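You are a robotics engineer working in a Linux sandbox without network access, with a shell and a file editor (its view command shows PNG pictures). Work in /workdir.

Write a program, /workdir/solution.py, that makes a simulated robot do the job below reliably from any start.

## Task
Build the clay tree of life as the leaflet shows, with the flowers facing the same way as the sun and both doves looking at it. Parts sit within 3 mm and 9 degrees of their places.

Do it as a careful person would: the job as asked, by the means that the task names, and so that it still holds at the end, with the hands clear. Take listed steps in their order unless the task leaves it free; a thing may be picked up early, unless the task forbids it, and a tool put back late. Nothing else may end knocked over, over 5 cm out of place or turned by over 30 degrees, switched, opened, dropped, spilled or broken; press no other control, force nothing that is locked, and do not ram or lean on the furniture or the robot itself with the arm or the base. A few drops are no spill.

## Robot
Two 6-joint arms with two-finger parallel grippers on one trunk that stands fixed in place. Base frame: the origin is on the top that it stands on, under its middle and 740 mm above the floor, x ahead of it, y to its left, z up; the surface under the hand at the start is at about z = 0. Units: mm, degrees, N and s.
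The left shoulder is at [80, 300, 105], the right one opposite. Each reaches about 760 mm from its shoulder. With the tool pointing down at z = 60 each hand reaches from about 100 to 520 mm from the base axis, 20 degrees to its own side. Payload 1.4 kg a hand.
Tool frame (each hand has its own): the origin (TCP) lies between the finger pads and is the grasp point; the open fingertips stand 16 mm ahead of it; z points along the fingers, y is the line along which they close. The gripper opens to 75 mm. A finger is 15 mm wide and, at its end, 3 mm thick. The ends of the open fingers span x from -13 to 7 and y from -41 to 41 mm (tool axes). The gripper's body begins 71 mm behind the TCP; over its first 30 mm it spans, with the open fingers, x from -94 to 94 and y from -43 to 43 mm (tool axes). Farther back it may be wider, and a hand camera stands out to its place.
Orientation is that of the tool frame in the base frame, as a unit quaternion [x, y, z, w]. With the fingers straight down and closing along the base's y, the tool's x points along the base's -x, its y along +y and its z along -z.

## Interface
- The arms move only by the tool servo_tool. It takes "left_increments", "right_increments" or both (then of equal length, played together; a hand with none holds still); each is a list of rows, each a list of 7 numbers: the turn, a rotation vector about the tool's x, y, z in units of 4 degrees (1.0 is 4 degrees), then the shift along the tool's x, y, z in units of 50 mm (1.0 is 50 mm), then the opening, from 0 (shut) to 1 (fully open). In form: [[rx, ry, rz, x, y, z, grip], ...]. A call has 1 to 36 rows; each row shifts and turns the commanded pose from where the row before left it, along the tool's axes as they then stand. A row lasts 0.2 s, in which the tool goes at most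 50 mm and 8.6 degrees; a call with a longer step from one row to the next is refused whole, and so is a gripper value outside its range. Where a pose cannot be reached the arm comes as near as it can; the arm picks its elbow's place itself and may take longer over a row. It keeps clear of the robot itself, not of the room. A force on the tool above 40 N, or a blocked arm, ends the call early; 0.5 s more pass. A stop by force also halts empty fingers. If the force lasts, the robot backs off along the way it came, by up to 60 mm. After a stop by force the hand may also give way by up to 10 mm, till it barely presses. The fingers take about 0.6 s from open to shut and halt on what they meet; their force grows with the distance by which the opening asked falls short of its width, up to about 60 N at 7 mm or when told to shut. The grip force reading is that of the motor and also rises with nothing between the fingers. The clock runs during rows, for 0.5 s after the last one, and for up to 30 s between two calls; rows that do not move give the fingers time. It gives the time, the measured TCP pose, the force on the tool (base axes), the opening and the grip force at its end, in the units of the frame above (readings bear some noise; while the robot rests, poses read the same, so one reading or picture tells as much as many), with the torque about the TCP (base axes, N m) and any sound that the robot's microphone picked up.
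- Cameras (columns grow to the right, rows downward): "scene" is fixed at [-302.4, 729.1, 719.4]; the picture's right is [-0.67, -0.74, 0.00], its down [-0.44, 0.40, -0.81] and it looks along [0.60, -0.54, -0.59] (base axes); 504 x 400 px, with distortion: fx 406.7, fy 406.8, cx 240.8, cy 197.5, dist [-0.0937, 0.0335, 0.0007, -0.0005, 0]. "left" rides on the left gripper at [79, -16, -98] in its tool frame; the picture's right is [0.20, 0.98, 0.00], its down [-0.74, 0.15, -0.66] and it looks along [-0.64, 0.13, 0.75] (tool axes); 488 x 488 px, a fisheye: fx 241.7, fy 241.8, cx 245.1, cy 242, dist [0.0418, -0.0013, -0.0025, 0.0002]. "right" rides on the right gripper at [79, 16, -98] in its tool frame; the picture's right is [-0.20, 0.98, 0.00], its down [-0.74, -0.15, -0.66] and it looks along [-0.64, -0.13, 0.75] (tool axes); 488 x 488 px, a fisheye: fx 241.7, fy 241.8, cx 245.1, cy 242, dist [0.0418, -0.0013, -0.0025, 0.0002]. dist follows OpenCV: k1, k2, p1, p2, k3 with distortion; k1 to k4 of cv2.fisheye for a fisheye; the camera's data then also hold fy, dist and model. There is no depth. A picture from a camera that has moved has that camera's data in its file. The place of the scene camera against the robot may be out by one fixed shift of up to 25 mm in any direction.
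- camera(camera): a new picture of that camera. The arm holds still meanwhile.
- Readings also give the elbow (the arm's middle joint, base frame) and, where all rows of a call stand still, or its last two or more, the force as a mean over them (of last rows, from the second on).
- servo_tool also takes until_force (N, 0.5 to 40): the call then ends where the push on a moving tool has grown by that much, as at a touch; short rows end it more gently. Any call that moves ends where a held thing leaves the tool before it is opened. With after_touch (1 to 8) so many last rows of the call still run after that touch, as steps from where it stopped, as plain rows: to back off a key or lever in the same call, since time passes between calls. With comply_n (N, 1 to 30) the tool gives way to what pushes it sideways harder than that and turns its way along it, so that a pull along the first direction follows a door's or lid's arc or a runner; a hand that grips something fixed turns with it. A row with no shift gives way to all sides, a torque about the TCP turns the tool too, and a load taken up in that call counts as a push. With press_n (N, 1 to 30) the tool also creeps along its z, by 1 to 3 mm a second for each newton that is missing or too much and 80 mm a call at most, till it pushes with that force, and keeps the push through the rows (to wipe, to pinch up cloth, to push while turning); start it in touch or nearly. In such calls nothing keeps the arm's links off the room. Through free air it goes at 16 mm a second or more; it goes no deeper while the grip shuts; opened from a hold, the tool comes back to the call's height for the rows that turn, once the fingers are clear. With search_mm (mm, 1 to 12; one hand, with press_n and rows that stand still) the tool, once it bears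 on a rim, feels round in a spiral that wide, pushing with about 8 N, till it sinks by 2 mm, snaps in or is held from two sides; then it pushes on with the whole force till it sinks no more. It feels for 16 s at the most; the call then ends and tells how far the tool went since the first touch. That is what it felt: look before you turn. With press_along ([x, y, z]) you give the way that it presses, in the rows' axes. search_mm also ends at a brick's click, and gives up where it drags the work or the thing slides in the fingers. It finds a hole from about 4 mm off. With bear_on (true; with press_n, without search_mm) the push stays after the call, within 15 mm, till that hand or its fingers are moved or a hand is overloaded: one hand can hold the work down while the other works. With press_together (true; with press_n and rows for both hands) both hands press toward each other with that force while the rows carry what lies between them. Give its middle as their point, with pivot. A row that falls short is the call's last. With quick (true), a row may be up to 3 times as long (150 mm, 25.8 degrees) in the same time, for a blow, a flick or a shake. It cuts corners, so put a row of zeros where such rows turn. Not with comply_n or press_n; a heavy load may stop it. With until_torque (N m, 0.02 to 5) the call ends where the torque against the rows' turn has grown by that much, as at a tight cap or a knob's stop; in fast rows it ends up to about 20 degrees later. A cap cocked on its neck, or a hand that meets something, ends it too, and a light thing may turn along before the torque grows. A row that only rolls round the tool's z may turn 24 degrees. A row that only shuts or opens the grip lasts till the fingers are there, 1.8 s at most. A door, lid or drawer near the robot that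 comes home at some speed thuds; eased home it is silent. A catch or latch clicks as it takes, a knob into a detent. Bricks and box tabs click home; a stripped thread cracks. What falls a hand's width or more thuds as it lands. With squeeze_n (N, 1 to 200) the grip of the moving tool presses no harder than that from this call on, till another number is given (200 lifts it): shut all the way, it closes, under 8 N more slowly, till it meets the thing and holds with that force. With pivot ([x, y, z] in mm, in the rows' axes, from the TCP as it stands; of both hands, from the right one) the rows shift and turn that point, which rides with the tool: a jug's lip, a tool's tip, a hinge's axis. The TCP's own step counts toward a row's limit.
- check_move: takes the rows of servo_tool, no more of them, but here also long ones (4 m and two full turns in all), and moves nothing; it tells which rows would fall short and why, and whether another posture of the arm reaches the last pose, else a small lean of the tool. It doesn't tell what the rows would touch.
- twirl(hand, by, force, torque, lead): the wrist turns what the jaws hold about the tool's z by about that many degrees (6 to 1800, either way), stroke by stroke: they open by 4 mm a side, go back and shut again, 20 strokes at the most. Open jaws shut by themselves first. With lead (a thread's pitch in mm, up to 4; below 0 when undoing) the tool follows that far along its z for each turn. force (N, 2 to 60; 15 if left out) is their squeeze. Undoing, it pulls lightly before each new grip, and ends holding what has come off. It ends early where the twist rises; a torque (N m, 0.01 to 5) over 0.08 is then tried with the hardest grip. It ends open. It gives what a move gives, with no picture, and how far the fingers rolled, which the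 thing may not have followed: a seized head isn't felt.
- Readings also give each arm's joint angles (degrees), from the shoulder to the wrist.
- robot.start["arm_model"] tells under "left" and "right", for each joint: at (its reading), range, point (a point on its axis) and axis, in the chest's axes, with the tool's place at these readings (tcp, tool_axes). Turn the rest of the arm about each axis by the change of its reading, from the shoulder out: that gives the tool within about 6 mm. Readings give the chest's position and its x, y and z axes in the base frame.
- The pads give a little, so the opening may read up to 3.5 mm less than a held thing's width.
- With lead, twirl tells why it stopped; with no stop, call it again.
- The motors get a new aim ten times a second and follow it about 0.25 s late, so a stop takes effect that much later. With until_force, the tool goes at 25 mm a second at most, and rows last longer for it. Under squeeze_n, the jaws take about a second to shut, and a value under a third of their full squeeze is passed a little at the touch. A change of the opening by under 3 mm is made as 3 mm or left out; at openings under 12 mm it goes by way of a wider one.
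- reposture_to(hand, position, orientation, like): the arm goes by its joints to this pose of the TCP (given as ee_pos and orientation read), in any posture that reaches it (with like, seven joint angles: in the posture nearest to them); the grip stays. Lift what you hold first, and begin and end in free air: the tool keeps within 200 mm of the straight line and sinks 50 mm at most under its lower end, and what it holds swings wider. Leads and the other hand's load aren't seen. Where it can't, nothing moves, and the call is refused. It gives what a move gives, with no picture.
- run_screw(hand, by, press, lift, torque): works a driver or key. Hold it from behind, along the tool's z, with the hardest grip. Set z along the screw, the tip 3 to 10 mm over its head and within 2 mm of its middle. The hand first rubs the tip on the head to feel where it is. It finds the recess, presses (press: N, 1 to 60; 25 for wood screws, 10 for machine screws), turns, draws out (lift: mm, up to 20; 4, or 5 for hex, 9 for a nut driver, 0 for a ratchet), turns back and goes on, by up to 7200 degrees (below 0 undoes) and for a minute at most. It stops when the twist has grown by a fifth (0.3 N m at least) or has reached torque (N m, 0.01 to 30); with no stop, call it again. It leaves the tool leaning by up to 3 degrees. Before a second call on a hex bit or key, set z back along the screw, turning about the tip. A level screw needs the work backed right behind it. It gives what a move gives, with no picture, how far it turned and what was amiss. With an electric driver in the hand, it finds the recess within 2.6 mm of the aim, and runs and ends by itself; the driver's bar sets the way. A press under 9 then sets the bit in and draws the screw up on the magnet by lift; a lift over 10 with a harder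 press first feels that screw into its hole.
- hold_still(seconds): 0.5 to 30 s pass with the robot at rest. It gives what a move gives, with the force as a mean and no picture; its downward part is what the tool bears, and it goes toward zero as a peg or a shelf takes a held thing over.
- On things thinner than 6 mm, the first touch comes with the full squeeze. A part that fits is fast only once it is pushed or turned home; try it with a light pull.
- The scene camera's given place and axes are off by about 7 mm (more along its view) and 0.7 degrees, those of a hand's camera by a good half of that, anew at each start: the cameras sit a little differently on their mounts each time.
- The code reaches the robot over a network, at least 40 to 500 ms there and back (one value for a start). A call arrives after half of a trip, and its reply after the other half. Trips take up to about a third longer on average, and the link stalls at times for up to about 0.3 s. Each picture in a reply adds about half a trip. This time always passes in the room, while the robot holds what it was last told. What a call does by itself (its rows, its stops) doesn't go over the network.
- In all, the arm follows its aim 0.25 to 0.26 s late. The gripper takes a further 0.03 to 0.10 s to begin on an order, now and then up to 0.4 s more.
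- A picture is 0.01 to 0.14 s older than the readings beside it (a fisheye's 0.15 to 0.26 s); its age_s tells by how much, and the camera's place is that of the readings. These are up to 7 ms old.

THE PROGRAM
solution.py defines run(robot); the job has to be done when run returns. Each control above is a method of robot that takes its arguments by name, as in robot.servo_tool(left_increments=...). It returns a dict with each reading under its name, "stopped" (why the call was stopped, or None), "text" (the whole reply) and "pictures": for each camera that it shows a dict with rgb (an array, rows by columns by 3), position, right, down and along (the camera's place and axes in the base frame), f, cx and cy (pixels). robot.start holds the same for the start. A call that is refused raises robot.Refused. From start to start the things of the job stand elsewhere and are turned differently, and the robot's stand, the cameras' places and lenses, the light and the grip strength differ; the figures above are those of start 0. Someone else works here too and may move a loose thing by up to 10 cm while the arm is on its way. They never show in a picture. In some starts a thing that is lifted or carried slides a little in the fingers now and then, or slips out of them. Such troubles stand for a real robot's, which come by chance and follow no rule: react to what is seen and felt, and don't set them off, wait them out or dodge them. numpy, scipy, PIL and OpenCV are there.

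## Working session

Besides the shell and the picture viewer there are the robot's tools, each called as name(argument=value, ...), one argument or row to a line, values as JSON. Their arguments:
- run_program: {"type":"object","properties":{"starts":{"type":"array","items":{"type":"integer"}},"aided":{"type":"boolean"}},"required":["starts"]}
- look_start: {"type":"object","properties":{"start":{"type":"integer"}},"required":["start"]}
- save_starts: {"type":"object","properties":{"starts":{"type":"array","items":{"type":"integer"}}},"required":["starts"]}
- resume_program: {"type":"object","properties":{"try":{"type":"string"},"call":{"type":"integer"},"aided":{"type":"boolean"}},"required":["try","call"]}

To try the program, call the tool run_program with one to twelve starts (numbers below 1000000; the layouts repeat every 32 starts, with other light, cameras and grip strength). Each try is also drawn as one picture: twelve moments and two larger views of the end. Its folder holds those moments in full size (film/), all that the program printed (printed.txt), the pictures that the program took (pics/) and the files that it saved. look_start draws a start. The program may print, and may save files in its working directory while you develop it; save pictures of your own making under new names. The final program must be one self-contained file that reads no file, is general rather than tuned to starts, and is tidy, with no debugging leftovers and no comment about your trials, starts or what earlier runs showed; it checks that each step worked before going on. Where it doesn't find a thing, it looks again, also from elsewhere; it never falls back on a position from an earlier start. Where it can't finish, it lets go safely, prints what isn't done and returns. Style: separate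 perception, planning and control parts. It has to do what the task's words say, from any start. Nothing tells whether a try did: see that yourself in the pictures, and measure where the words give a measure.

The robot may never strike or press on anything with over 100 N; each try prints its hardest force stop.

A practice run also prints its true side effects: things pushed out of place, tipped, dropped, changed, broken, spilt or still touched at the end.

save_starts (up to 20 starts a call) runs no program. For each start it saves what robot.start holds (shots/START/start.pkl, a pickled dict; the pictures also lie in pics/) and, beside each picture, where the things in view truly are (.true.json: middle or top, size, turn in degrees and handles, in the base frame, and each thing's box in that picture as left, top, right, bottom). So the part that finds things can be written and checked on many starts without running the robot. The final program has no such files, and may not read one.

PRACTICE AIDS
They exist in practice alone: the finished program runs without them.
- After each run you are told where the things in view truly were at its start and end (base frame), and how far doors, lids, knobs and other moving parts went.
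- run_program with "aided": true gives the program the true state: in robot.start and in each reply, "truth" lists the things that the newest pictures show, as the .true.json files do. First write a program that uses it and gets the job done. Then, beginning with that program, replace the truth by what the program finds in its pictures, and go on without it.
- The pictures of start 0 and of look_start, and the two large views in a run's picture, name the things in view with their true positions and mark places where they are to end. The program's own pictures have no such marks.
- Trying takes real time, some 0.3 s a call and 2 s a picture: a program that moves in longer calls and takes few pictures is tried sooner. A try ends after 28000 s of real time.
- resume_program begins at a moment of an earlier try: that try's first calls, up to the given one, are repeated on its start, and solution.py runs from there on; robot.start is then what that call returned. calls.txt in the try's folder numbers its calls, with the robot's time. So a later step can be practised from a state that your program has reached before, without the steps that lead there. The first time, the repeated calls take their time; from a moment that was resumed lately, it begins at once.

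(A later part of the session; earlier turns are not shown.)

run_program(
  starts=[28,29,30,31,32,33,34,35,36,37,38,39],
)

```text
start 28: the program ran to its end; ended at 932 s after 418 calls; force stops 0; side effects: none; picture: runs/023_start28/film.png
truly, at the start (base frame, mm): green bough middle [349.0, 376.0, 32.0], turned -89.0 degrees; teal bough middle [211.0, 304.0, 26.0], turned -89.0 degrees; sun crown middle [153.0, 445.0, 48.0], turned -89.0 degrees; orange bead middle [227.0, 489.0, 25.0], turned -89.0 degrees; orange bead middle [228.0, 417.0, 25.0], turned -89.0 degrees; candle middle [406.0, -190.0, 44.0], turned -93.0 degrees; candle middle [398.0, -334.0, 44.0], turned -93.0 degrees; pink flower middle [336.0, -330.0, 34.0], turned -93.0 degrees; pink flower middle [221.0, -179.0, 34.0], turned -93.0 degrees; red clay apple middle [344.0, -186.0, 31.0], turned -93.0 degrees; red clay apple middle [212.0, -323.0, 31.0], turned -93.0 degrees; yellow flower middle [278.0, -254.0, 34.0], turned -93.0 degrees; yellow flower middle [282.0, -183.0, 34.0], turned -93.0 degrees; blue flower middle [216.0, -251.0, 34.0], turned -93.0 degrees; blue flower middle [340.0, -258.0, 34.0], turned -93.0 degrees; white dove middle [402.0, -262.0, 32.0], turned -93.0 degrees
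truly, at the end (base frame, mm): green bough middle [220.0, 90.0, 57.0], turned -90.0 degrees; teal bough middle [213.0, 294.0, 26.0], turned -88.0 degrees; sun crown middle [153.0, 445.0, 48.0], turned -89.0 degrees; orange bead middle [220.0, 90.0, 76.0], turned -22.0 degrees; orange bead middle [228.0, 417.0, 25.0], turned -89.0 degrees; candle middle [219.0, -33.0, 106.0], turned -93.0 degrees; candle middle [220.0, 213.0, 106.0], turned -91.0 degrees; pink flower middle [219.0, 10.0, 79.0], turned -90.0 degrees; pink flower middle [220.0, 170.0, 79.0], turned -90.0 degrees; red clay apple middle [281.0, 90.0, 76.0], turned -90.0 degrees; red clay apple middle [158.0, 90.0, 76.0], turned 0.0 degrees; yellow flower middle [278.0, -254.0, 34.0], turned -93.0 degrees; yellow flower middle [282.0, -183.0, 34.0], turned -93.0 degrees; blue flower middle [216.0, -251.0, 34.0], turned -93.0 degrees; blue flower middle [340.0, -258.0, 34.0], turned -93.0 degrees; white dove middle [402.0, -262.0, 32.0], turned -93.0 degrees
TROUBLE in play the arm was stopped
NOTE put_back
TROUBLE in watch the teal bough has slipped out
Stopped, since the teal bough has slipped out. Not done: teal bough, yellow flower, yellow flower, blue flower, blue flower, bead, crown, dove, dove
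calls 418 looks 98 real 1406 cpu 210

start 29: the program ran to its end; ended at 1699 s after 729 calls; force stops 0; side effects: none; picture: runs/023_start29/film.png
truly, at the start (base frame, mm): green bough middle [348.0, 379.0, 32.0], turned -91.0 degrees; teal bough middle [207.0, 311.0, 26.0], turned -91.0 degrees; sun crown middle [154.0, 453.0, 48.0], turned -91.0 degrees; orange bead middle [229.0, 495.0, 25.0], turned -91.0 degrees; orange bead middle [228.0, 423.0, 25.0], turned -91.0 degrees; candle middle [402.0, -188.0, 44.0], turned -98.0 degrees; candle middle [383.0, -330.0, 44.0], turned -98.0 degrees; pink flower middle [322.0, -322.0, 34.0], turned -98.0 degrees; pink flower middle [218.0, -163.0, 34.0], turned -98.0 degrees; red clay apple middle [341.0, -179.0, 31.0], turned -98.0 degrees; red clay apple middle [199.0, -306.0, 31.0], turned -98.0 degrees; yellow flower middle [270.0, -242.0, 34.0], turned -98.0 degrees; yellow flower middle [279.0, -171.0, 34.0], turned -98.0 degrees; blue flower middle [208.0, -234.0, 34.0], turned -98.0 degrees; blue flower middle [331.0, -251.0, 34.0], turned -98.0 degrees; white dove middle [393.0, -259.0, 32.0], turned -98.0 degrees
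truly, at the end (base frame, mm): green bough middle [220.0, 90.0, 57.0], turned -90.0 degrees; teal bough middle [220.0, 90.0, 109.0], turned -90.0 degrees; sun crown middle [220.0, 90.0, 189.0], turned -90.0 degrees; orange bead middle [221.0, 90.0, 134.0], turned -94.0 degrees; orange bead middle [221.0, 90.0, 76.0], turned 160.0 degrees; candle middle [220.0, -33.0, 106.0], turned -96.0 degrees; candle middle [220.0, 213.0, 106.0], turned -85.0 degrees; pink flower middle [220.0, 10.0, 79.0], turned -90.0 degrees; pink flower middle [220.0, 170.0, 79.0], turned -90.0 degrees; red clay apple middle [282.0, 90.0, 76.0], turned -90.0 degrees; red clay apple middle [158.0, 90.0, 76.0], turned 0.0 degrees; yellow flower middle [189.0, 143.0, 137.0], turned -90.0 degrees; yellow flower middle [188.0, 38.0, 137.0], turned -90.0 degrees; blue flower middle [251.0, 142.0, 137.0], turned -90.0 degrees; blue flower middle [250.0, 38.0, 137.0], turned -90.0 degrees; white dove middle [220.0, 144.0, 193.0], turned -90.0 degrees
calls 729 looks 176 real 2263 cpu 328

start 30: the program ran to its end; ended at 1581 s after 775 calls; force stops 0; side effects: none; picture: runs/023_start30/film.png
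truly, at the start (base frame, mm): green bough middle [367.0, 384.0, 32.0], turned -91.0 degrees; teal bough middle [226.0, 316.0, 26.0], turned -91.0 degrees; sun crown middle [173.0, 458.0, 48.0], turned -91.0 degrees; orange bead middle [248.0, 500.0, 25.0], turned -91.0 degrees; orange bead middle [247.0, 428.0, 25.0], turned -91.0 degrees; candle middle [391.0, -191.0, 44.0], turned -94.0 degrees; candle middle [380.0, -334.0, 44.0], turned -94.0 degrees; pink flower middle [318.0, -330.0, 34.0], turned -94.0 degrees; pink flower middle [205.0, -177.0, 34.0], turned -94.0 degrees; red clay apple middle [329.0, -186.0, 31.0], turned -94.0 degrees; red clay apple middle [194.0, -320.0, 31.0], turned -94.0 degrees; yellow flower middle [262.0, -253.0, 34.0], turned -94.0 degrees; yellow flower middle [267.0, -181.0, 34.0], turned -94.0 degrees; blue flower middle [200.0, -248.0, 34.0], turned -94.0 degrees; blue flower middle [323.0, -258.0, 34.0], turned -94.0 degrees; white dove middle [385.0, -263.0, 32.0], turned -94.0 degrees
truly, at the end (base frame, mm): green bough middle [220.0, 90.0, 57.0], turned -90.0 degrees; teal bough middle [220.0, 90.0, 109.0], turned -90.0 degrees; sun crown middle [220.0, 90.0, 189.0], turned -90.0 degrees; orange bead middle [220.0, 89.0, 134.0], turned -91.0 degrees; orange bead middle [220.0, 90.0, 76.0], turned 163.0 degrees; candle middle [220.0, -33.0, 106.0], turned -95.0 degrees; candle middle [220.0, 213.0, 106.0], turned -80.0 degrees; pink flower middle [220.0, 10.0, 79.0], turned -90.0 degrees; pink flower middle [220.0, 170.0, 79.0], turned -90.0 degrees; red clay apple middle [282.0, 91.0, 76.0], turned -89.0 degrees; red clay apple middle [158.0, 90.0, 76.0], turned 0.0 degrees; yellow flower middle [189.0, 142.0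, 137.0], turned -90.0 degrees; yellow flower middle [189.0, 38.0, 137.0], turned -90.0 degrees; blue flower middle [251.0, 142.0, 137.0], turned -90.0 degrees; blue flower middle [251.0, 38.0, 137.0], turned -89.0 degrees; white dove middle [220.0, 144.0, 193.0], turned -90.0 degrees
calls 775 looks 180 real 2226 cpu 332

start 31: the program ran to its end; ended at 1620 s after 743 calls; force stops 0; side effects: none; picture: runs/023_start31/film.png
truly, at the start (base frame, mm): green bough middle [359.0, 378.0, 32.0], turned -89.0 degrees; teal bough middle [219.0, 306.0, 26.0], turned -89.0 degrees; sun crown middle [163.0, 448.0, 48.0], turned -89.0 degrees; orange bead middle [238.0, 491.0, 25.0], turned -89.0 degrees; orange bead middle [238.0, 419.0, 25.0], turned -89.0 degrees; candle middle [386.0, -151.0, 44.0], turned -86.0 degrees; candle middle [398.0, -295.0, 44.0], turned -86.0 degrees; pink flower middle [336.0, -299.0, 34.0], turned -86.0 degrees; pink flower middle [201.0, -165.0, 34.0], turned -86.0 degrees; red clay apple middle [325.0, -156.0, 31.0], turned -86.0 degrees; red clay apple middle [212.0, -309.0, 31.0], turned -86.0 degrees; yellow flower middle [268.0, -232.0, 34.0], turned -86.0 degrees; yellow flower middle [263.0, -161.0, 34.0], turned -86.0 degrees; blue flower middle [207.0, -237.0, 34.0], turned -86.0 degrees; blue flower middle [330.0, -228.0, 34.0], turned -86.0 degrees; white dove middle [392.0, -223.0, 32.0], turned -86.0 degrees
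truly, at the end (base frame, mm): green bough middle [220.0, 90.0, 57.0], turned -90.0 degrees; teal bough middle [220.0, 90.0, 109.0], turned -90.0 degrees; sun crown middle [221.0, 90.0, 189.0], turned -90.0 degrees; orange bead middle [220.0, 90.0, 134.0], turned -91.0 degrees; orange bead middle [221.0, 90.0, 76.0], turned 166.0 degrees; candle middle [220.0, -32.0, 106.0], turned -85.0 degrees; candle middle [220.0, 213.0, 106.0], turned -85.0 degrees; pink flower middle [220.0, 10.0, 79.0], turned -90.0 degrees; pink flower middle [220.0, 170.0, 79.0], turned -90.0 degrees; red clay apple middle [282.0, 90.0, 76.0], turned -90.0 degrees; red clay apple middle [158.0, 91.0, 76.0], turned 0.0 degrees; yellow flower middle [189.0, 142.0, 137.0], turned -90.0 degrees; yellow flower middle [189.0, 39.0, 137.0], turned -90.0 degrees; blue flower middle [251.0, 142.0, 137.0], turned -90.0 degrees; blue flower middle [251.0, 38.0, 137.0], turned -89.0 degrees; white dove middle [220.0, 144.0, 193.0], turned -90.0 degrees
calls 743 looks 176 real 2213 cpu 324

start 32: the program ran to its end; ended at 1520 s after 714 calls; force stops 0; side effects: none; picture: runs/023_start32/film.png
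truly, at the start (base frame, mm): green bough middle [365.0, 370.0, 32.0], turned -91.0 degrees; teal bough middle [224.0, 303.0, 26.0], turned -91.0 degrees; sun crown middle [172.0, 446.0, 48.0], turned -91.0 degrees; orange bead middle [248.0, 488.0, 25.0], turned -91.0 degrees; orange bead middle [246.0, 416.0, 25.0], turned -91.0 degrees; candle middle [392.0, -164.0, 44.0], turned -87.0 degrees; candle middle [400.0, -308.0, 44.0], turned -87.0 degrees; pink flower middle [338.0, -312.0, 34.0], turned -87.0 degrees; pink flower middle [206.0, -175.0, 34.0], turned -87.0 degrees; red clay apple middle [330.0, -168.0, 31.0], turned -87.0 degrees; red clay apple middle [214.0, -319.0, 31.0], turned -87.0 degrees; yellow flower middle [272.0, -243.0, 34.0], turned -87.0 degrees; yellow flower middle [268.0, -171.0, 34.0], turned -87.0 degrees; blue flower middle [210.0, -247.0, 34.0], turned -87.0 degrees; blue flower middle [334.0, -240.0, 34.0], turned -87.0 degrees; white dove middle [396.0, -236.0, 32.0], turned -87.0 degrees
truly, at the end (base frame, mm): green bough middle [220.0, 90.0, 57.0], turned -90.0 degrees; teal bough middle [220.0, 90.0, 109.0], turned -90.0 degrees; sun crown middle [220.0, 90.0, 189.0], turned -91.0 degrees; orange bead middle [220.0, 91.0, 134.0], turned -120.0 degrees; orange bead middle [220.0, 90.0, 76.0], turned 157.0 degrees; candle middle [220.0, -33.0, 106.0], turned -85.0 degrees; candle middle [220.0, 213.0, 106.0], turned -85.0 degrees; pink flower middle [220.0, 10.0, 79.0], turned -90.0 degrees; pink flower middle [220.0, 170.0, 79.0], turned -90.0 degrees; red clay apple middle [158.0, 90.0, 76.0], turned -90.0 degrees; yellow flower middle [189.0, 38.0, 137.0], turned -90.0 degrees; yellow flower middle [189.0,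 142.0, 137.0], turned -90.0 degrees; blue flower middle [251.0, 142.0, 137.0], turned -90.0 degrees; blue flower middle [251.0, 38.0, 137.0], turned -90.0 degrees; white dove middle [221.0, 144.0, 193.0], turned -90.0 degrees; white dove middle [219.0, 37.0, 193.0], turned 90.0 degrees
calls 714 looks 177 real 2220 cpu 331

start 33: the program ran to its end; ended at 1701 s after 828 calls; force stops 0; side effects: none; picture: runs/023_start33/film.png
truly, at the start (base frame, mm): green bough middle [354.0, 370.0, 32.0], turned -94.0 degrees; teal bough middle [209.0, 310.0, 26.0], turned -94.0 degrees; sun crown middle [164.0, 456.0, 48.0], turned -94.0 degrees; orange bead middle [242.0, 494.0, 25.0], turned -94.0 degrees; orange bead middle [237.0, 422.0, 25.0], turned -94.0 degrees; candle middle [402.0, -159.0, 44.0], turned -90.0 degrees; candle middle [402.0, -303.0, 44.0], turned -90.0 degrees; pink flower middle [340.0, -303.0, 34.0], turned -90.0 degrees; pink flower middle [216.0, -159.0, 34.0], turned -90.0 degrees; red clay apple middle [340.0, -159.0, 31.0], turned -90.0 degrees; red clay apple middle [216.0, -303.0, 31.0], turned -90.0 degrees; yellow flower middle [278.0, -231.0, 34.0], turned -90.0 degrees; yellow flower middle [278.0, -159.0, 34.0], turned -90.0 degrees; blue flower middle [216.0, -231.0, 34.0], turned -90.0 degrees; blue flower middle [340.0, -231.0, 34.0], turned -90.0 degrees; white dove middle [402.0, -231.0, 32.0], turned -90.0 degrees
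truly, at the end (base frame, mm): green bough middle [220.0, 90.0, 57.0], turned -90.0 degrees; teal bough middle [220.0, 90.0, 109.0], turned -90.0 degrees; sun crown middle [220.0, 90.0, 189.0], turned -90.0 degrees; orange bead middle [220.0, 90.0, 134.0], turned -96.0 degrees; orange bead middle [221.0, 90.0, 76.0], turned 175.0 degrees; candle middle [220.0, -33.0, 106.0], turned -92.0 degrees; candle middle [221.0, 213.0, 106.0], turned -95.0 degrees; pink flower middle [220.0, 10.0, 79.0], turned -90.0 degrees; pink flower middle [220.0, 170.0, 79.0], turned -90.0 degrees; red clay apple middle [282.0, 90.0, 76.0], turned -90.0 degrees; red clay apple middle [158.0, 90.0, 76.0], turned 0.0 degrees; yellow flower middle [189.0, 142.0, 137.0], turned -90.0 degrees; yellow flower middle [189.0, 38.0, 137.0], turned -90.0 degrees; blue flower middle [251.0, 142.0, 137.0], turned -90.0 degrees; blue flower middle [251.0, 38.0, 137.0], turned -90.0 degrees; white dove middle [220.0, 144.0, 193.0], turned -90.0 degrees
calls 828 looks 196 real 2338 cpu 347

start 34: the program ran to its end; ended at 1551 s after 744 calls; force stops 0; side effects: none; picture: runs/023_start34/film.png
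truly, at the start (base frame, mm): green bough middle [365.0, 369.0, 32.0], turned -91.0 degrees; teal bough middle [224.0, 301.0, 26.0], turned -91.0 degrees; sun crown middle [171.0, 444.0, 48.0], turned -91.0 degrees; orange bead middle [247.0, 485.0, 25.0], turned -91.0 degrees; orange bead middle [246.0, 413.0, 25.0], turned -91.0 degrees; candle middle [374.0, -179.0, 44.0], turned -91.0 degrees; candle middle [372.0, -323.0, 44.0], turned -91.0 degrees; pink flower middle [310.0, -322.0, 34.0], turned -91.0 degrees; pink flower middle [188.0, -176.0, 34.0], turned -91.0 degrees; red clay apple middle [312.0, -178.0, 31.0], turned -91.0 degrees; red clay apple middle [186.0, -319.0, 31.0], turned -91.0 degrees; yellow flower middle [249.0, -249.0, 34.0], turned -91.0 degrees; yellow flower middle [250.0, -177.0, 34.0], turned -91.0 degrees; blue flower middle [187.0, -247.0, 34.0], turned -91.0 degrees; blue flower middle [311.0, -250.0, 34.0], turned -91.0 degrees; white dove middle [373.0, -251.0, 32.0], turned -91.0 degrees
truly, at the end (base frame, mm): green bough middle [220.0, 90.0, 57.0], turned -90.0 degrees; teal bough middle [220.0, 90.0, 109.0], turned -90.0 degrees; sun crown middle [220.0, 90.0, 189.0], turned -90.0 degrees; orange bead middle [220.0, 91.0, 134.0], turned -98.0 degrees; orange bead middle [221.0, 90.0, 76.0], turned 159.0 degrees; candle middle [219.0, -32.0, 106.0], turned -92.0 degrees; candle middle [220.0, 213.0, 106.0], turned -94.0 degrees; pink flower middle [219.0, 11.0, 79.0], turned -90.0 degrees; pink flower middle [220.0, 170.0, 79.0], turned -90.0 degrees; red clay apple middle [282.0, 90.0, 76.0], turned -90.0 degrees; red clay apple middle [158.0, 91.0, 76.0], turned 0.0 degrees; yellow flower middle [189.0, 143.0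, 137.0], turned -90.0 degrees; yellow flower middle [189.0, 38.0, 137.0], turned -90.0 degrees; blue flower middle [251.0, 38.0, 137.0], turned -90.0 degrees; blue flower middle [251.0, 143.0, 137.0], turned -90.0 degrees; white dove middle [220.0, 144.0, 193.0], turned -90.0 degrees
calls 744 looks 178 real 2225 cpu 326

start 35: the program ran to its end; ended at 1681 s after 752 calls; force stops 0; side effects: none; picture: runs/023_start35/film.png
truly, at the start (base frame, mm): green bough middle [359.0, 389.0, 32.0], turned -88.0 degrees; teal bough middle [222.0, 313.0, 26.0], turned -88.0 degrees; sun crown middle [161.0, 453.0, 48.0], turned -88.0 degrees; orange bead middle [234.0, 499.0, 25.0], turned -88.0 degrees; orange bead middle [237.0, 427.0, 25.0], turned -88.0 degrees; candle middle [387.0, -193.0, 44.0], turned -96.0 degrees; candle middle [371.0, -336.0, 44.0], turned -96.0 degrees; pink flower middle [309.0, -330.0, 34.0], turned -96.0 degrees; pink flower middle [202.0, -173.0, 34.0], turned -96.0 degrees; red clay apple middle [325.0, -186.0, 31.0], turned -96.0 degrees; red clay apple middle [186.0, -316.0, 31.0], turned -96.0 degrees; yellow flower middle [256.0, -251.0, 34.0], turned -96.0 degrees; yellow flower middle [263.0, -180.0, 34.0], turned -96.0 degrees; blue flower middle [194.0, -244.0, 34.0], turned -96.0 degrees; blue flower middle [317.0, -258.0, 34.0], turned -96.0 degrees; white dove middle [379.0, -265.0, 32.0], turned -96.0 degrees
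truly, at the end (base frame, mm): green bough middle [220.0, 91.0, 57.0], turned -90.0 degrees; teal bough middle [220.0, 91.0, 109.0], turned -90.0 degrees; sun crown middle [220.0, 91.0, 189.0], turned -90.0 degrees; orange bead middle [220.0, 90.0, 134.0], turned -89.0 degrees; orange bead middle [221.0, 91.0, 76.0], turned 166.0 degrees; candle middle [220.0, -32.0, 106.0], turned -96.0 degrees; candle middle [220.0, 213.0, 106.0], turned -82.0 degrees; pink flower middle [220.0, 11.0, 79.0], turned -90.0 degrees; pink flower middle [220.0, 171.0, 79.0], turned -90.0 degrees; red clay apple middle [282.0, 91.0, 76.0], turned -90.0 degrees; red clay apple middle [158.0, 90.0, 76.0], turned 0.0 degrees; yellow flower middle [189.0, 143.0, 137.0], turned -90.0 degrees; yellow flower middle [189.0, 38.0, 137.0], turned -90.0 degrees; blue flower middle [251.0, 143.0, 137.0], turned -90.0 degrees; blue flower middle [251.0, 39.0, 137.0], turned -90.0 degrees; white dove middle [220.0, 144.0, 193.0], turned -90.0 degrees
calls 752 looks 177 real 2313 cpu 320

start 36: the program ran to its end; ended at 1682 s after 710 calls; force stops 0; side effects: none; picture: runs/023_start36/film.png
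truly, at the start (base frame, mm): green bough middle [359.0, 371.0, 32.0], turned -91.0 degrees; teal bough middle [218.0, 302.0, 26.0], turned -91.0 degrees; sun crown middle [164.0, 445.0, 48.0], turned -91.0 degrees; orange bead middle [240.0, 487.0, 25.0], turned -91.0 degrees; orange bead middle [239.0, 415.0, 25.0], turned -91.0 degrees; candle middle [396.0, -156.0, 44.0], turned -87.0 degrees; candle middle [402.0, -300.0, 44.0], turned -87.0 degrees; pink flower middle [340.0, -303.0, 34.0], turned -87.0 degrees; pink flower middle [210.0, -165.0, 34.0], turned -87.0 degrees; red clay apple middle [334.0, -159.0, 31.0], turned -87.0 degrees; red clay apple middle [216.0, -308.0, 31.0], turned -87.0 degrees; yellow flower middle [275.0, -234.0, 34.0], turned -87.0 degrees; yellow flower middle [272.0, -162.0, 34.0], turned -87.0 degrees; blue flower middle [213.0, -236.0, 34.0], turned -87.0 degrees; blue flower middle [337.0, -231.0, 34.0], turned -87.0 degrees; white dove middle [399.0, -228.0, 32.0], turned -87.0 degrees
truly, at the end (base frame, mm): green bough middle [220.0, 90.0, 57.0], turned -90.0 degrees; teal bough middle [220.0, 90.0, 109.0], turned -90.0 degrees; sun crown middle [165.0, 445.0, 48.0], turned -91.0 degrees; orange bead middle [220.0, 90.0, 76.0], turned -31.0 degrees; orange bead middle [239.0, 415.0, 25.0], turned -91.0 degrees; candle middle [219.0, -33.0, 106.0], turned -88.0 degrees; candle middle [220.0, 213.0, 106.0], turned -84.0 degrees; pink flower middle [220.0, 11.0, 79.0], turned -90.0 degrees; pink flower middle [220.0, 171.0, 79.0], turned -90.0 degrees; red clay apple middle [282.0, 90.0, 76.0], turned -90.0 degrees; red clay apple middle [158.0, 91.0, 76.0], turned 0.0 degrees; yellow flower middle [189.0, 142.0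, 137.0], turned -90.0 degrees; yellow flower middle [189.0, 38.0, 137.0], turned -90.0 degrees; blue flower middle [251.0, 142.0, 137.0], turned -90.0 degrees; blue flower middle [250.0, 38.0, 137.0], turned -90.0 degrees; white dove middle [399.0, -228.0, 32.0], turned -87.0 degrees
TROUBLE in pick the bead was not where it had been
TROUBLE in pick the bead was not where it had been
TROUBLE in pick the bead was not where it had been
TROUBLE in pick the bead was not where it had been
TROUBLE in pick the bead was not where it had been
TROUBLE in pick the bead was not where it had been
Stopped, since the bead was not where it had been. Not done: bead, crown, dove, dove
calls 710 looks 188 real 2209 cpu 355

start 37: the program ran to its end; ended at 1473 s after 723 calls; force stops 0; side effects: none; picture: runs/023_start37/film.png
truly, at the start (base frame, mm): green bough middle [356.0, 376.0, 32.0], turned -93.0 degrees; teal bough middle [213.0, 313.0, 26.0], turned -93.0 degrees; sun crown middle [165.0, 457.0, 48.0], turned -93.0 degrees; orange bead middle [242.0, 497.0, 25.0], turned -93.0 degrees; orange bead middle [238.0, 425.0, 25.0], turned -93.0 degrees; candle middle [399.0, -209.0, 44.0], turned -102.0 degrees; candle middle [369.0, -349.0, 44.0], turned -102.0 degrees; pink flower middle [309.0, -336.0, 34.0], turned -102.0 degrees; pink flower middle [217.0, -170.0, 34.0], turned -102.0 degrees; red clay apple middle [339.0, -196.0, 31.0], turned -102.0 degrees; red clay apple middle [187.0, -311.0, 31.0], turned -102.0 degrees; yellow flower middle [263.0, -253.0, 34.0], turned -102.0 degrees; yellow flower middle [278.0, -183.0, 34.0], turned -102.0 degrees; blue flower middle [202.0, -240.0, 34.0], turned -102.0 degrees; blue flower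 middle [324.0, -266.0, 34.0], turned -102.0 degrees; white dove middle [384.0, -279.0, 32.0], turned -102.0 degrees
truly, at the end (base frame, mm): green bough middle [220.0, 90.0, 57.0], turned -90.0 degrees; teal bough middle [220.0, 90.0, 109.0], turned -90.0 degrees; sun crown middle [220.0, 90.0, 189.0], turned -90.0 degrees; orange bead middle [220.0, 90.0, 134.0], turned -96.0 degrees; orange bead middle [221.0, 90.0, 76.0], turned 176.0 degrees; candle middle [220.0, -33.0, 106.0], turned -104.0 degrees; candle middle [220.0, 213.0, 106.0], turned -85.0 degrees; pink flower middle [220.0, 10.0, 79.0], turned -90.0 degrees; pink flower middle [220.0, 170.0, 79.0], turned -90.0 degrees; red clay apple middle [282.0, 90.0, 76.0], turned -90.0 degrees; red clay apple middle [158.0, 90.0, 76.0], turned 0.0 degrees; yellow flower middle [189.0, 142.0, 137.0], turned -90.0 degrees; yellow flower middle [189.0, 38.0, 137.0], turned -90.0 degrees; blue flower middle [251.0, 143.0, 137.0], turned -90.0 degrees; blue flower middle [252.0, 38.0, 137.0], turned -89.0 degrees; white dove middle [220.0, 144.0, 193.0], turned -90.0 degrees
calls 723 looks 176 real 2183 cpu 318

start 38: the program ran to its end; ended at 1633 s after 746 calls; force stops 0; side effects: none; picture: runs/023_start38/film.png
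truly, at the start (base frame, mm): green bough middle [350.0, 375.0, 32.0], turned -93.0 degrees; teal bough middle [207.0, 312.0, 26.0], turned -93.0 degrees; sun crown middle [159.0, 456.0, 48.0], turned -93.0 degrees; orange bead middle [236.0, 495.0, 25.0], turned -93.0 degrees; orange bead middle [232.0, 424.0, 25.0], turned -93.0 degrees; candle middle [383.0, -158.0, 44.0], turned -90.0 degrees; candle middle [383.0, -302.0, 44.0], turned -90.0 degrees; pink flower middle [321.0, -302.0, 34.0], turned -90.0 degrees; pink flower middle [197.0, -158.0, 34.0], turned -90.0 degrees; red clay apple middle [321.0, -158.0, 31.0], turned -90.0 degrees; red clay apple middle [197.0, -302.0, 31.0], turned -90.0 degrees; yellow flower middle [259.0, -230.0, 34.0], turned -90.0 degrees; yellow flower middle [259.0, -158.0, 34.0], turned -90.0 degrees; blue flower middle [197.0, -230.0, 34.0], turned -90.0 degrees; blue flower middle [321.0, -230.0, 34.0], turned -90.0 degrees; white dove middle [383.0, -230.0, 32.0], turned -90.0 degrees
truly, at the end (base frame, mm): green bough middle [220.0, 90.0, 57.0], turned -90.0 degrees; teal bough middle [220.0, 90.0, 109.0], turned -90.0 degrees; sun crown middle [220.0, 90.0, 189.0], turned -90.0 degrees; orange bead middle [220.0, 90.0, 134.0], turned -123.0 degrees; orange bead middle [221.0, 90.0, 76.0], turned 179.0 degrees; candle middle [220.0, -33.0, 106.0], turned -89.0 degrees; candle middle [220.0, 213.0, 106.0], turned -85.0 degrees; pink flower middle [220.0, 10.0, 79.0], turned -90.0 degrees; pink flower middle [220.0, 170.0, 79.0], turned -90.0 degrees; red clay apple middle [282.0, 90.0, 76.0], turned -90.0 degrees; red clay apple middle [158.0, 90.0, 76.0], turned 0.0 degrees; yellow flower middle [190.0, 142.0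, 137.0], turned -90.0 degrees; yellow flower middle [189.0, 38.0, 137.0], turned -90.0 degrees; blue flower middle [251.0, 142.0, 137.0], turned -90.0 degrees; blue flower middle [251.0, 38.0, 137.0], turned -90.0 degrees; white dove middle [221.0, 144.0, 193.0], turned -90.0 degrees
calls 746 looks 177 real 2302 cpu 324

start 39: the program ran to its end; ended at 1535 s after 749 calls; force stops 0; side effects: none; picture: runs/023_start39/film.png
truly, at the start (base frame, mm): green bough middle [401.0, 416.0, 32.0], turned -96.0 degrees; teal bough middle [255.0, 360.0, 26.0], turned -96.0 degrees; sun crown middle [214.0, 507.0, 48.0], turned -96.0 degrees; orange bead middle [293.0, 542.0, 25.0], turned -96.0 degrees; orange bead middle [286.0, 471.0, 25.0], turned -96.0 degrees; candle middle [446.0, -151.0, 44.0], turned -89.0 degrees; candle middle [449.0, -295.0, 44.0], turned -89.0 degrees; pink flower middle [387.0, -297.0, 34.0], turned -89.0 degrees; pink flower middle [260.0, -156.0, 34.0], turned -89.0 degrees; red clay apple middle [384.0, -153.0, 31.0], turned -89.0 degrees; red clay apple middle [263.0, -300.0, 31.0], turned -89.0 degrees; yellow flower middle [323.0, -226.0, 34.0], turned -89.0 degrees; yellow flower middle [322.0, -154.0, 34.0], turned -89.0 degrees; blue flower middle [261.0, -228.0, 34.0], turned -89.0 degrees; blue flower middle [385.0, -225.0, 34.0], turned -89.0 degrees; white dove middle [447.0, -223.0, 32.0], turned -89.0 degrees
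truly, at the end (base frame, mm): green bough middle [271.0, 140.0, 57.0], turned 90.0 degrees; teal bough middle [270.0, 140.0, 109.0], turned -90.0 degrees; sun crown middle [270.0, 140.0, 189.0], turned -90.0 degrees; orange bead middle [270.0, 140.0, 134.0], turned -96.0 degrees; orange bead middle [271.0, 141.0, 76.0], turned 174.0 degrees; candle middle [271.0, 263.0, 106.0], turned -86.0 degrees; candle middle [270.0, 17.0, 106.0], turned -90.0 degrees; pink flower middle [270.0, 60.0, 79.0], turned -90.0 degrees; pink flower middle [271.0, 220.0, 79.0], turned -90.0 degrees; red clay apple middle [333.0, 140.0, 76.0], turned -90.0 degrees; red clay apple middle [209.0, 140.0, 76.0], turned -90.0 degrees; yellow flower middle [239.0, 192.0, 137.0], turned -90.0 degrees; yellow flower middle [239.0, 88.0, 137.0], turned -90.0 degrees; blue flower middle [301.0, 193.0, 137.0], turned -90.0 degrees; blue flower middle [301.0, 88.0, 137.0], turned -90.0 degrees; white dove middle [271.0, 194.0, 193.0], turned -90.0 degrees
calls 749 looks 179 real 2157 cpu 305
```

```bash
cd /workdir && ls && wc -l src/*.py && cat build.sh && python tmp/s2.py 023 | head -150
```

```text
__pycache__
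build.sh
kin0.py
lib0.py
pics
runs
shots
solution.py
src
start0
tmp
   212 src/a_base.py
   195 src/b_shapes.py
   348 src/c_see.py
   518 src/d_belief.py
   302 src/e_plan.py
   500 src/f_control.py
  2075 total
#!/bin/bash
# build.sh [STEPS|final|None] [RUN CALL]
cd /workdir
cat src/*.py > solution.py
if [ "$1" != final ]; then echo "STEPS = ${1:-None}" >> solution.py
python - "$2" "$3" >> solution.py <<'P'
import sys,pickle,zlib,base64
r,c=sys.argv[1:]
if r:
    print('RESUME =',repr(base64.b64encode(zlib.compress(pickle.dumps((pickle.load(open(f'runs/{r}/start.pkl','rb')),pickle.load(open(f'runs/{r}/state_{c}.pkl','rb')),int(c)))))))
else: print('RESUME = None')
P
cat tmp/hooks.py >> solution.py; fi
python -m py_compile solution.py && wc -l solution.py
== 023_start28
  19 green bough | 63 calls, tries 1 Fmax 10 | L y-90 p20 s0 -0.81 | LEFT 0.2 @-0.0,-0.1,0.1
 156 pink flower | 45 calls, tries 1 Fmax 17 | L y-90 p25 s0 -0.83 | LEFT 1.0 @-0.4,-0.1,1.0
 399 teal bough | 19 calls, tries 0 Fmax 9 | L y-31 p25 s0 -0.11 | REPLY stopped in row 10 (left hand): the held thing left the tool; the commanded pose is n | TROUBLE in play the arm was stopped | NOTE put_back | forget teal bough 1 | TROUBLE in watch the teal bough has slipped out
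== 023_start29
  19 green bough | 55 calls, tries 1 Fmax 15 | L y-90 p25 s0 -0.78 | LEFT 0.4 @-0.3,-0.2,0.2
inspected {'be2': -1}
== 023_start30
inspected {'be2': -1}
== 023_start31
== 023_start32
== 023_start33
 256 candle | 77 calls, tries 2 Fmax 10 | R y75 p40 s0 -0.48 | LEFT 15.4 @0.4,1.7,14.5 | touch | LEFT -0.1 @-0.2,0.3,-0.2
inspected {'be2': -1}
== 023_start34
== 023_start35
== 023_start36
 609 bead | 101 calls, tries 0 Fmax 3 | L y-30 p25 s0 -0.85 | TROUBLE in pick the bead was not where it had been | survey | L y-30 p25 s0 -0.84 | TROUBLE in pick the bead was not where it had been | survey | L y-30 p25 s0 -0.84 | TROUBLE in pick the bead was not where it had been | survey | L y-30 p25 s0 -0.85 | TROUBLE in pick the bead was not where it had been | survey | L y-30 p25 s0 -0.85 | TROUBLE in pick the be
== 023_start37
== 023_start38
 380 teal bough | 50 calls, tries 1 Fmax 15 | L y-31 p25 s0 -0.11 | LEFT -0.1 @0.2,-0.3,-0.3
== 023_start39
```

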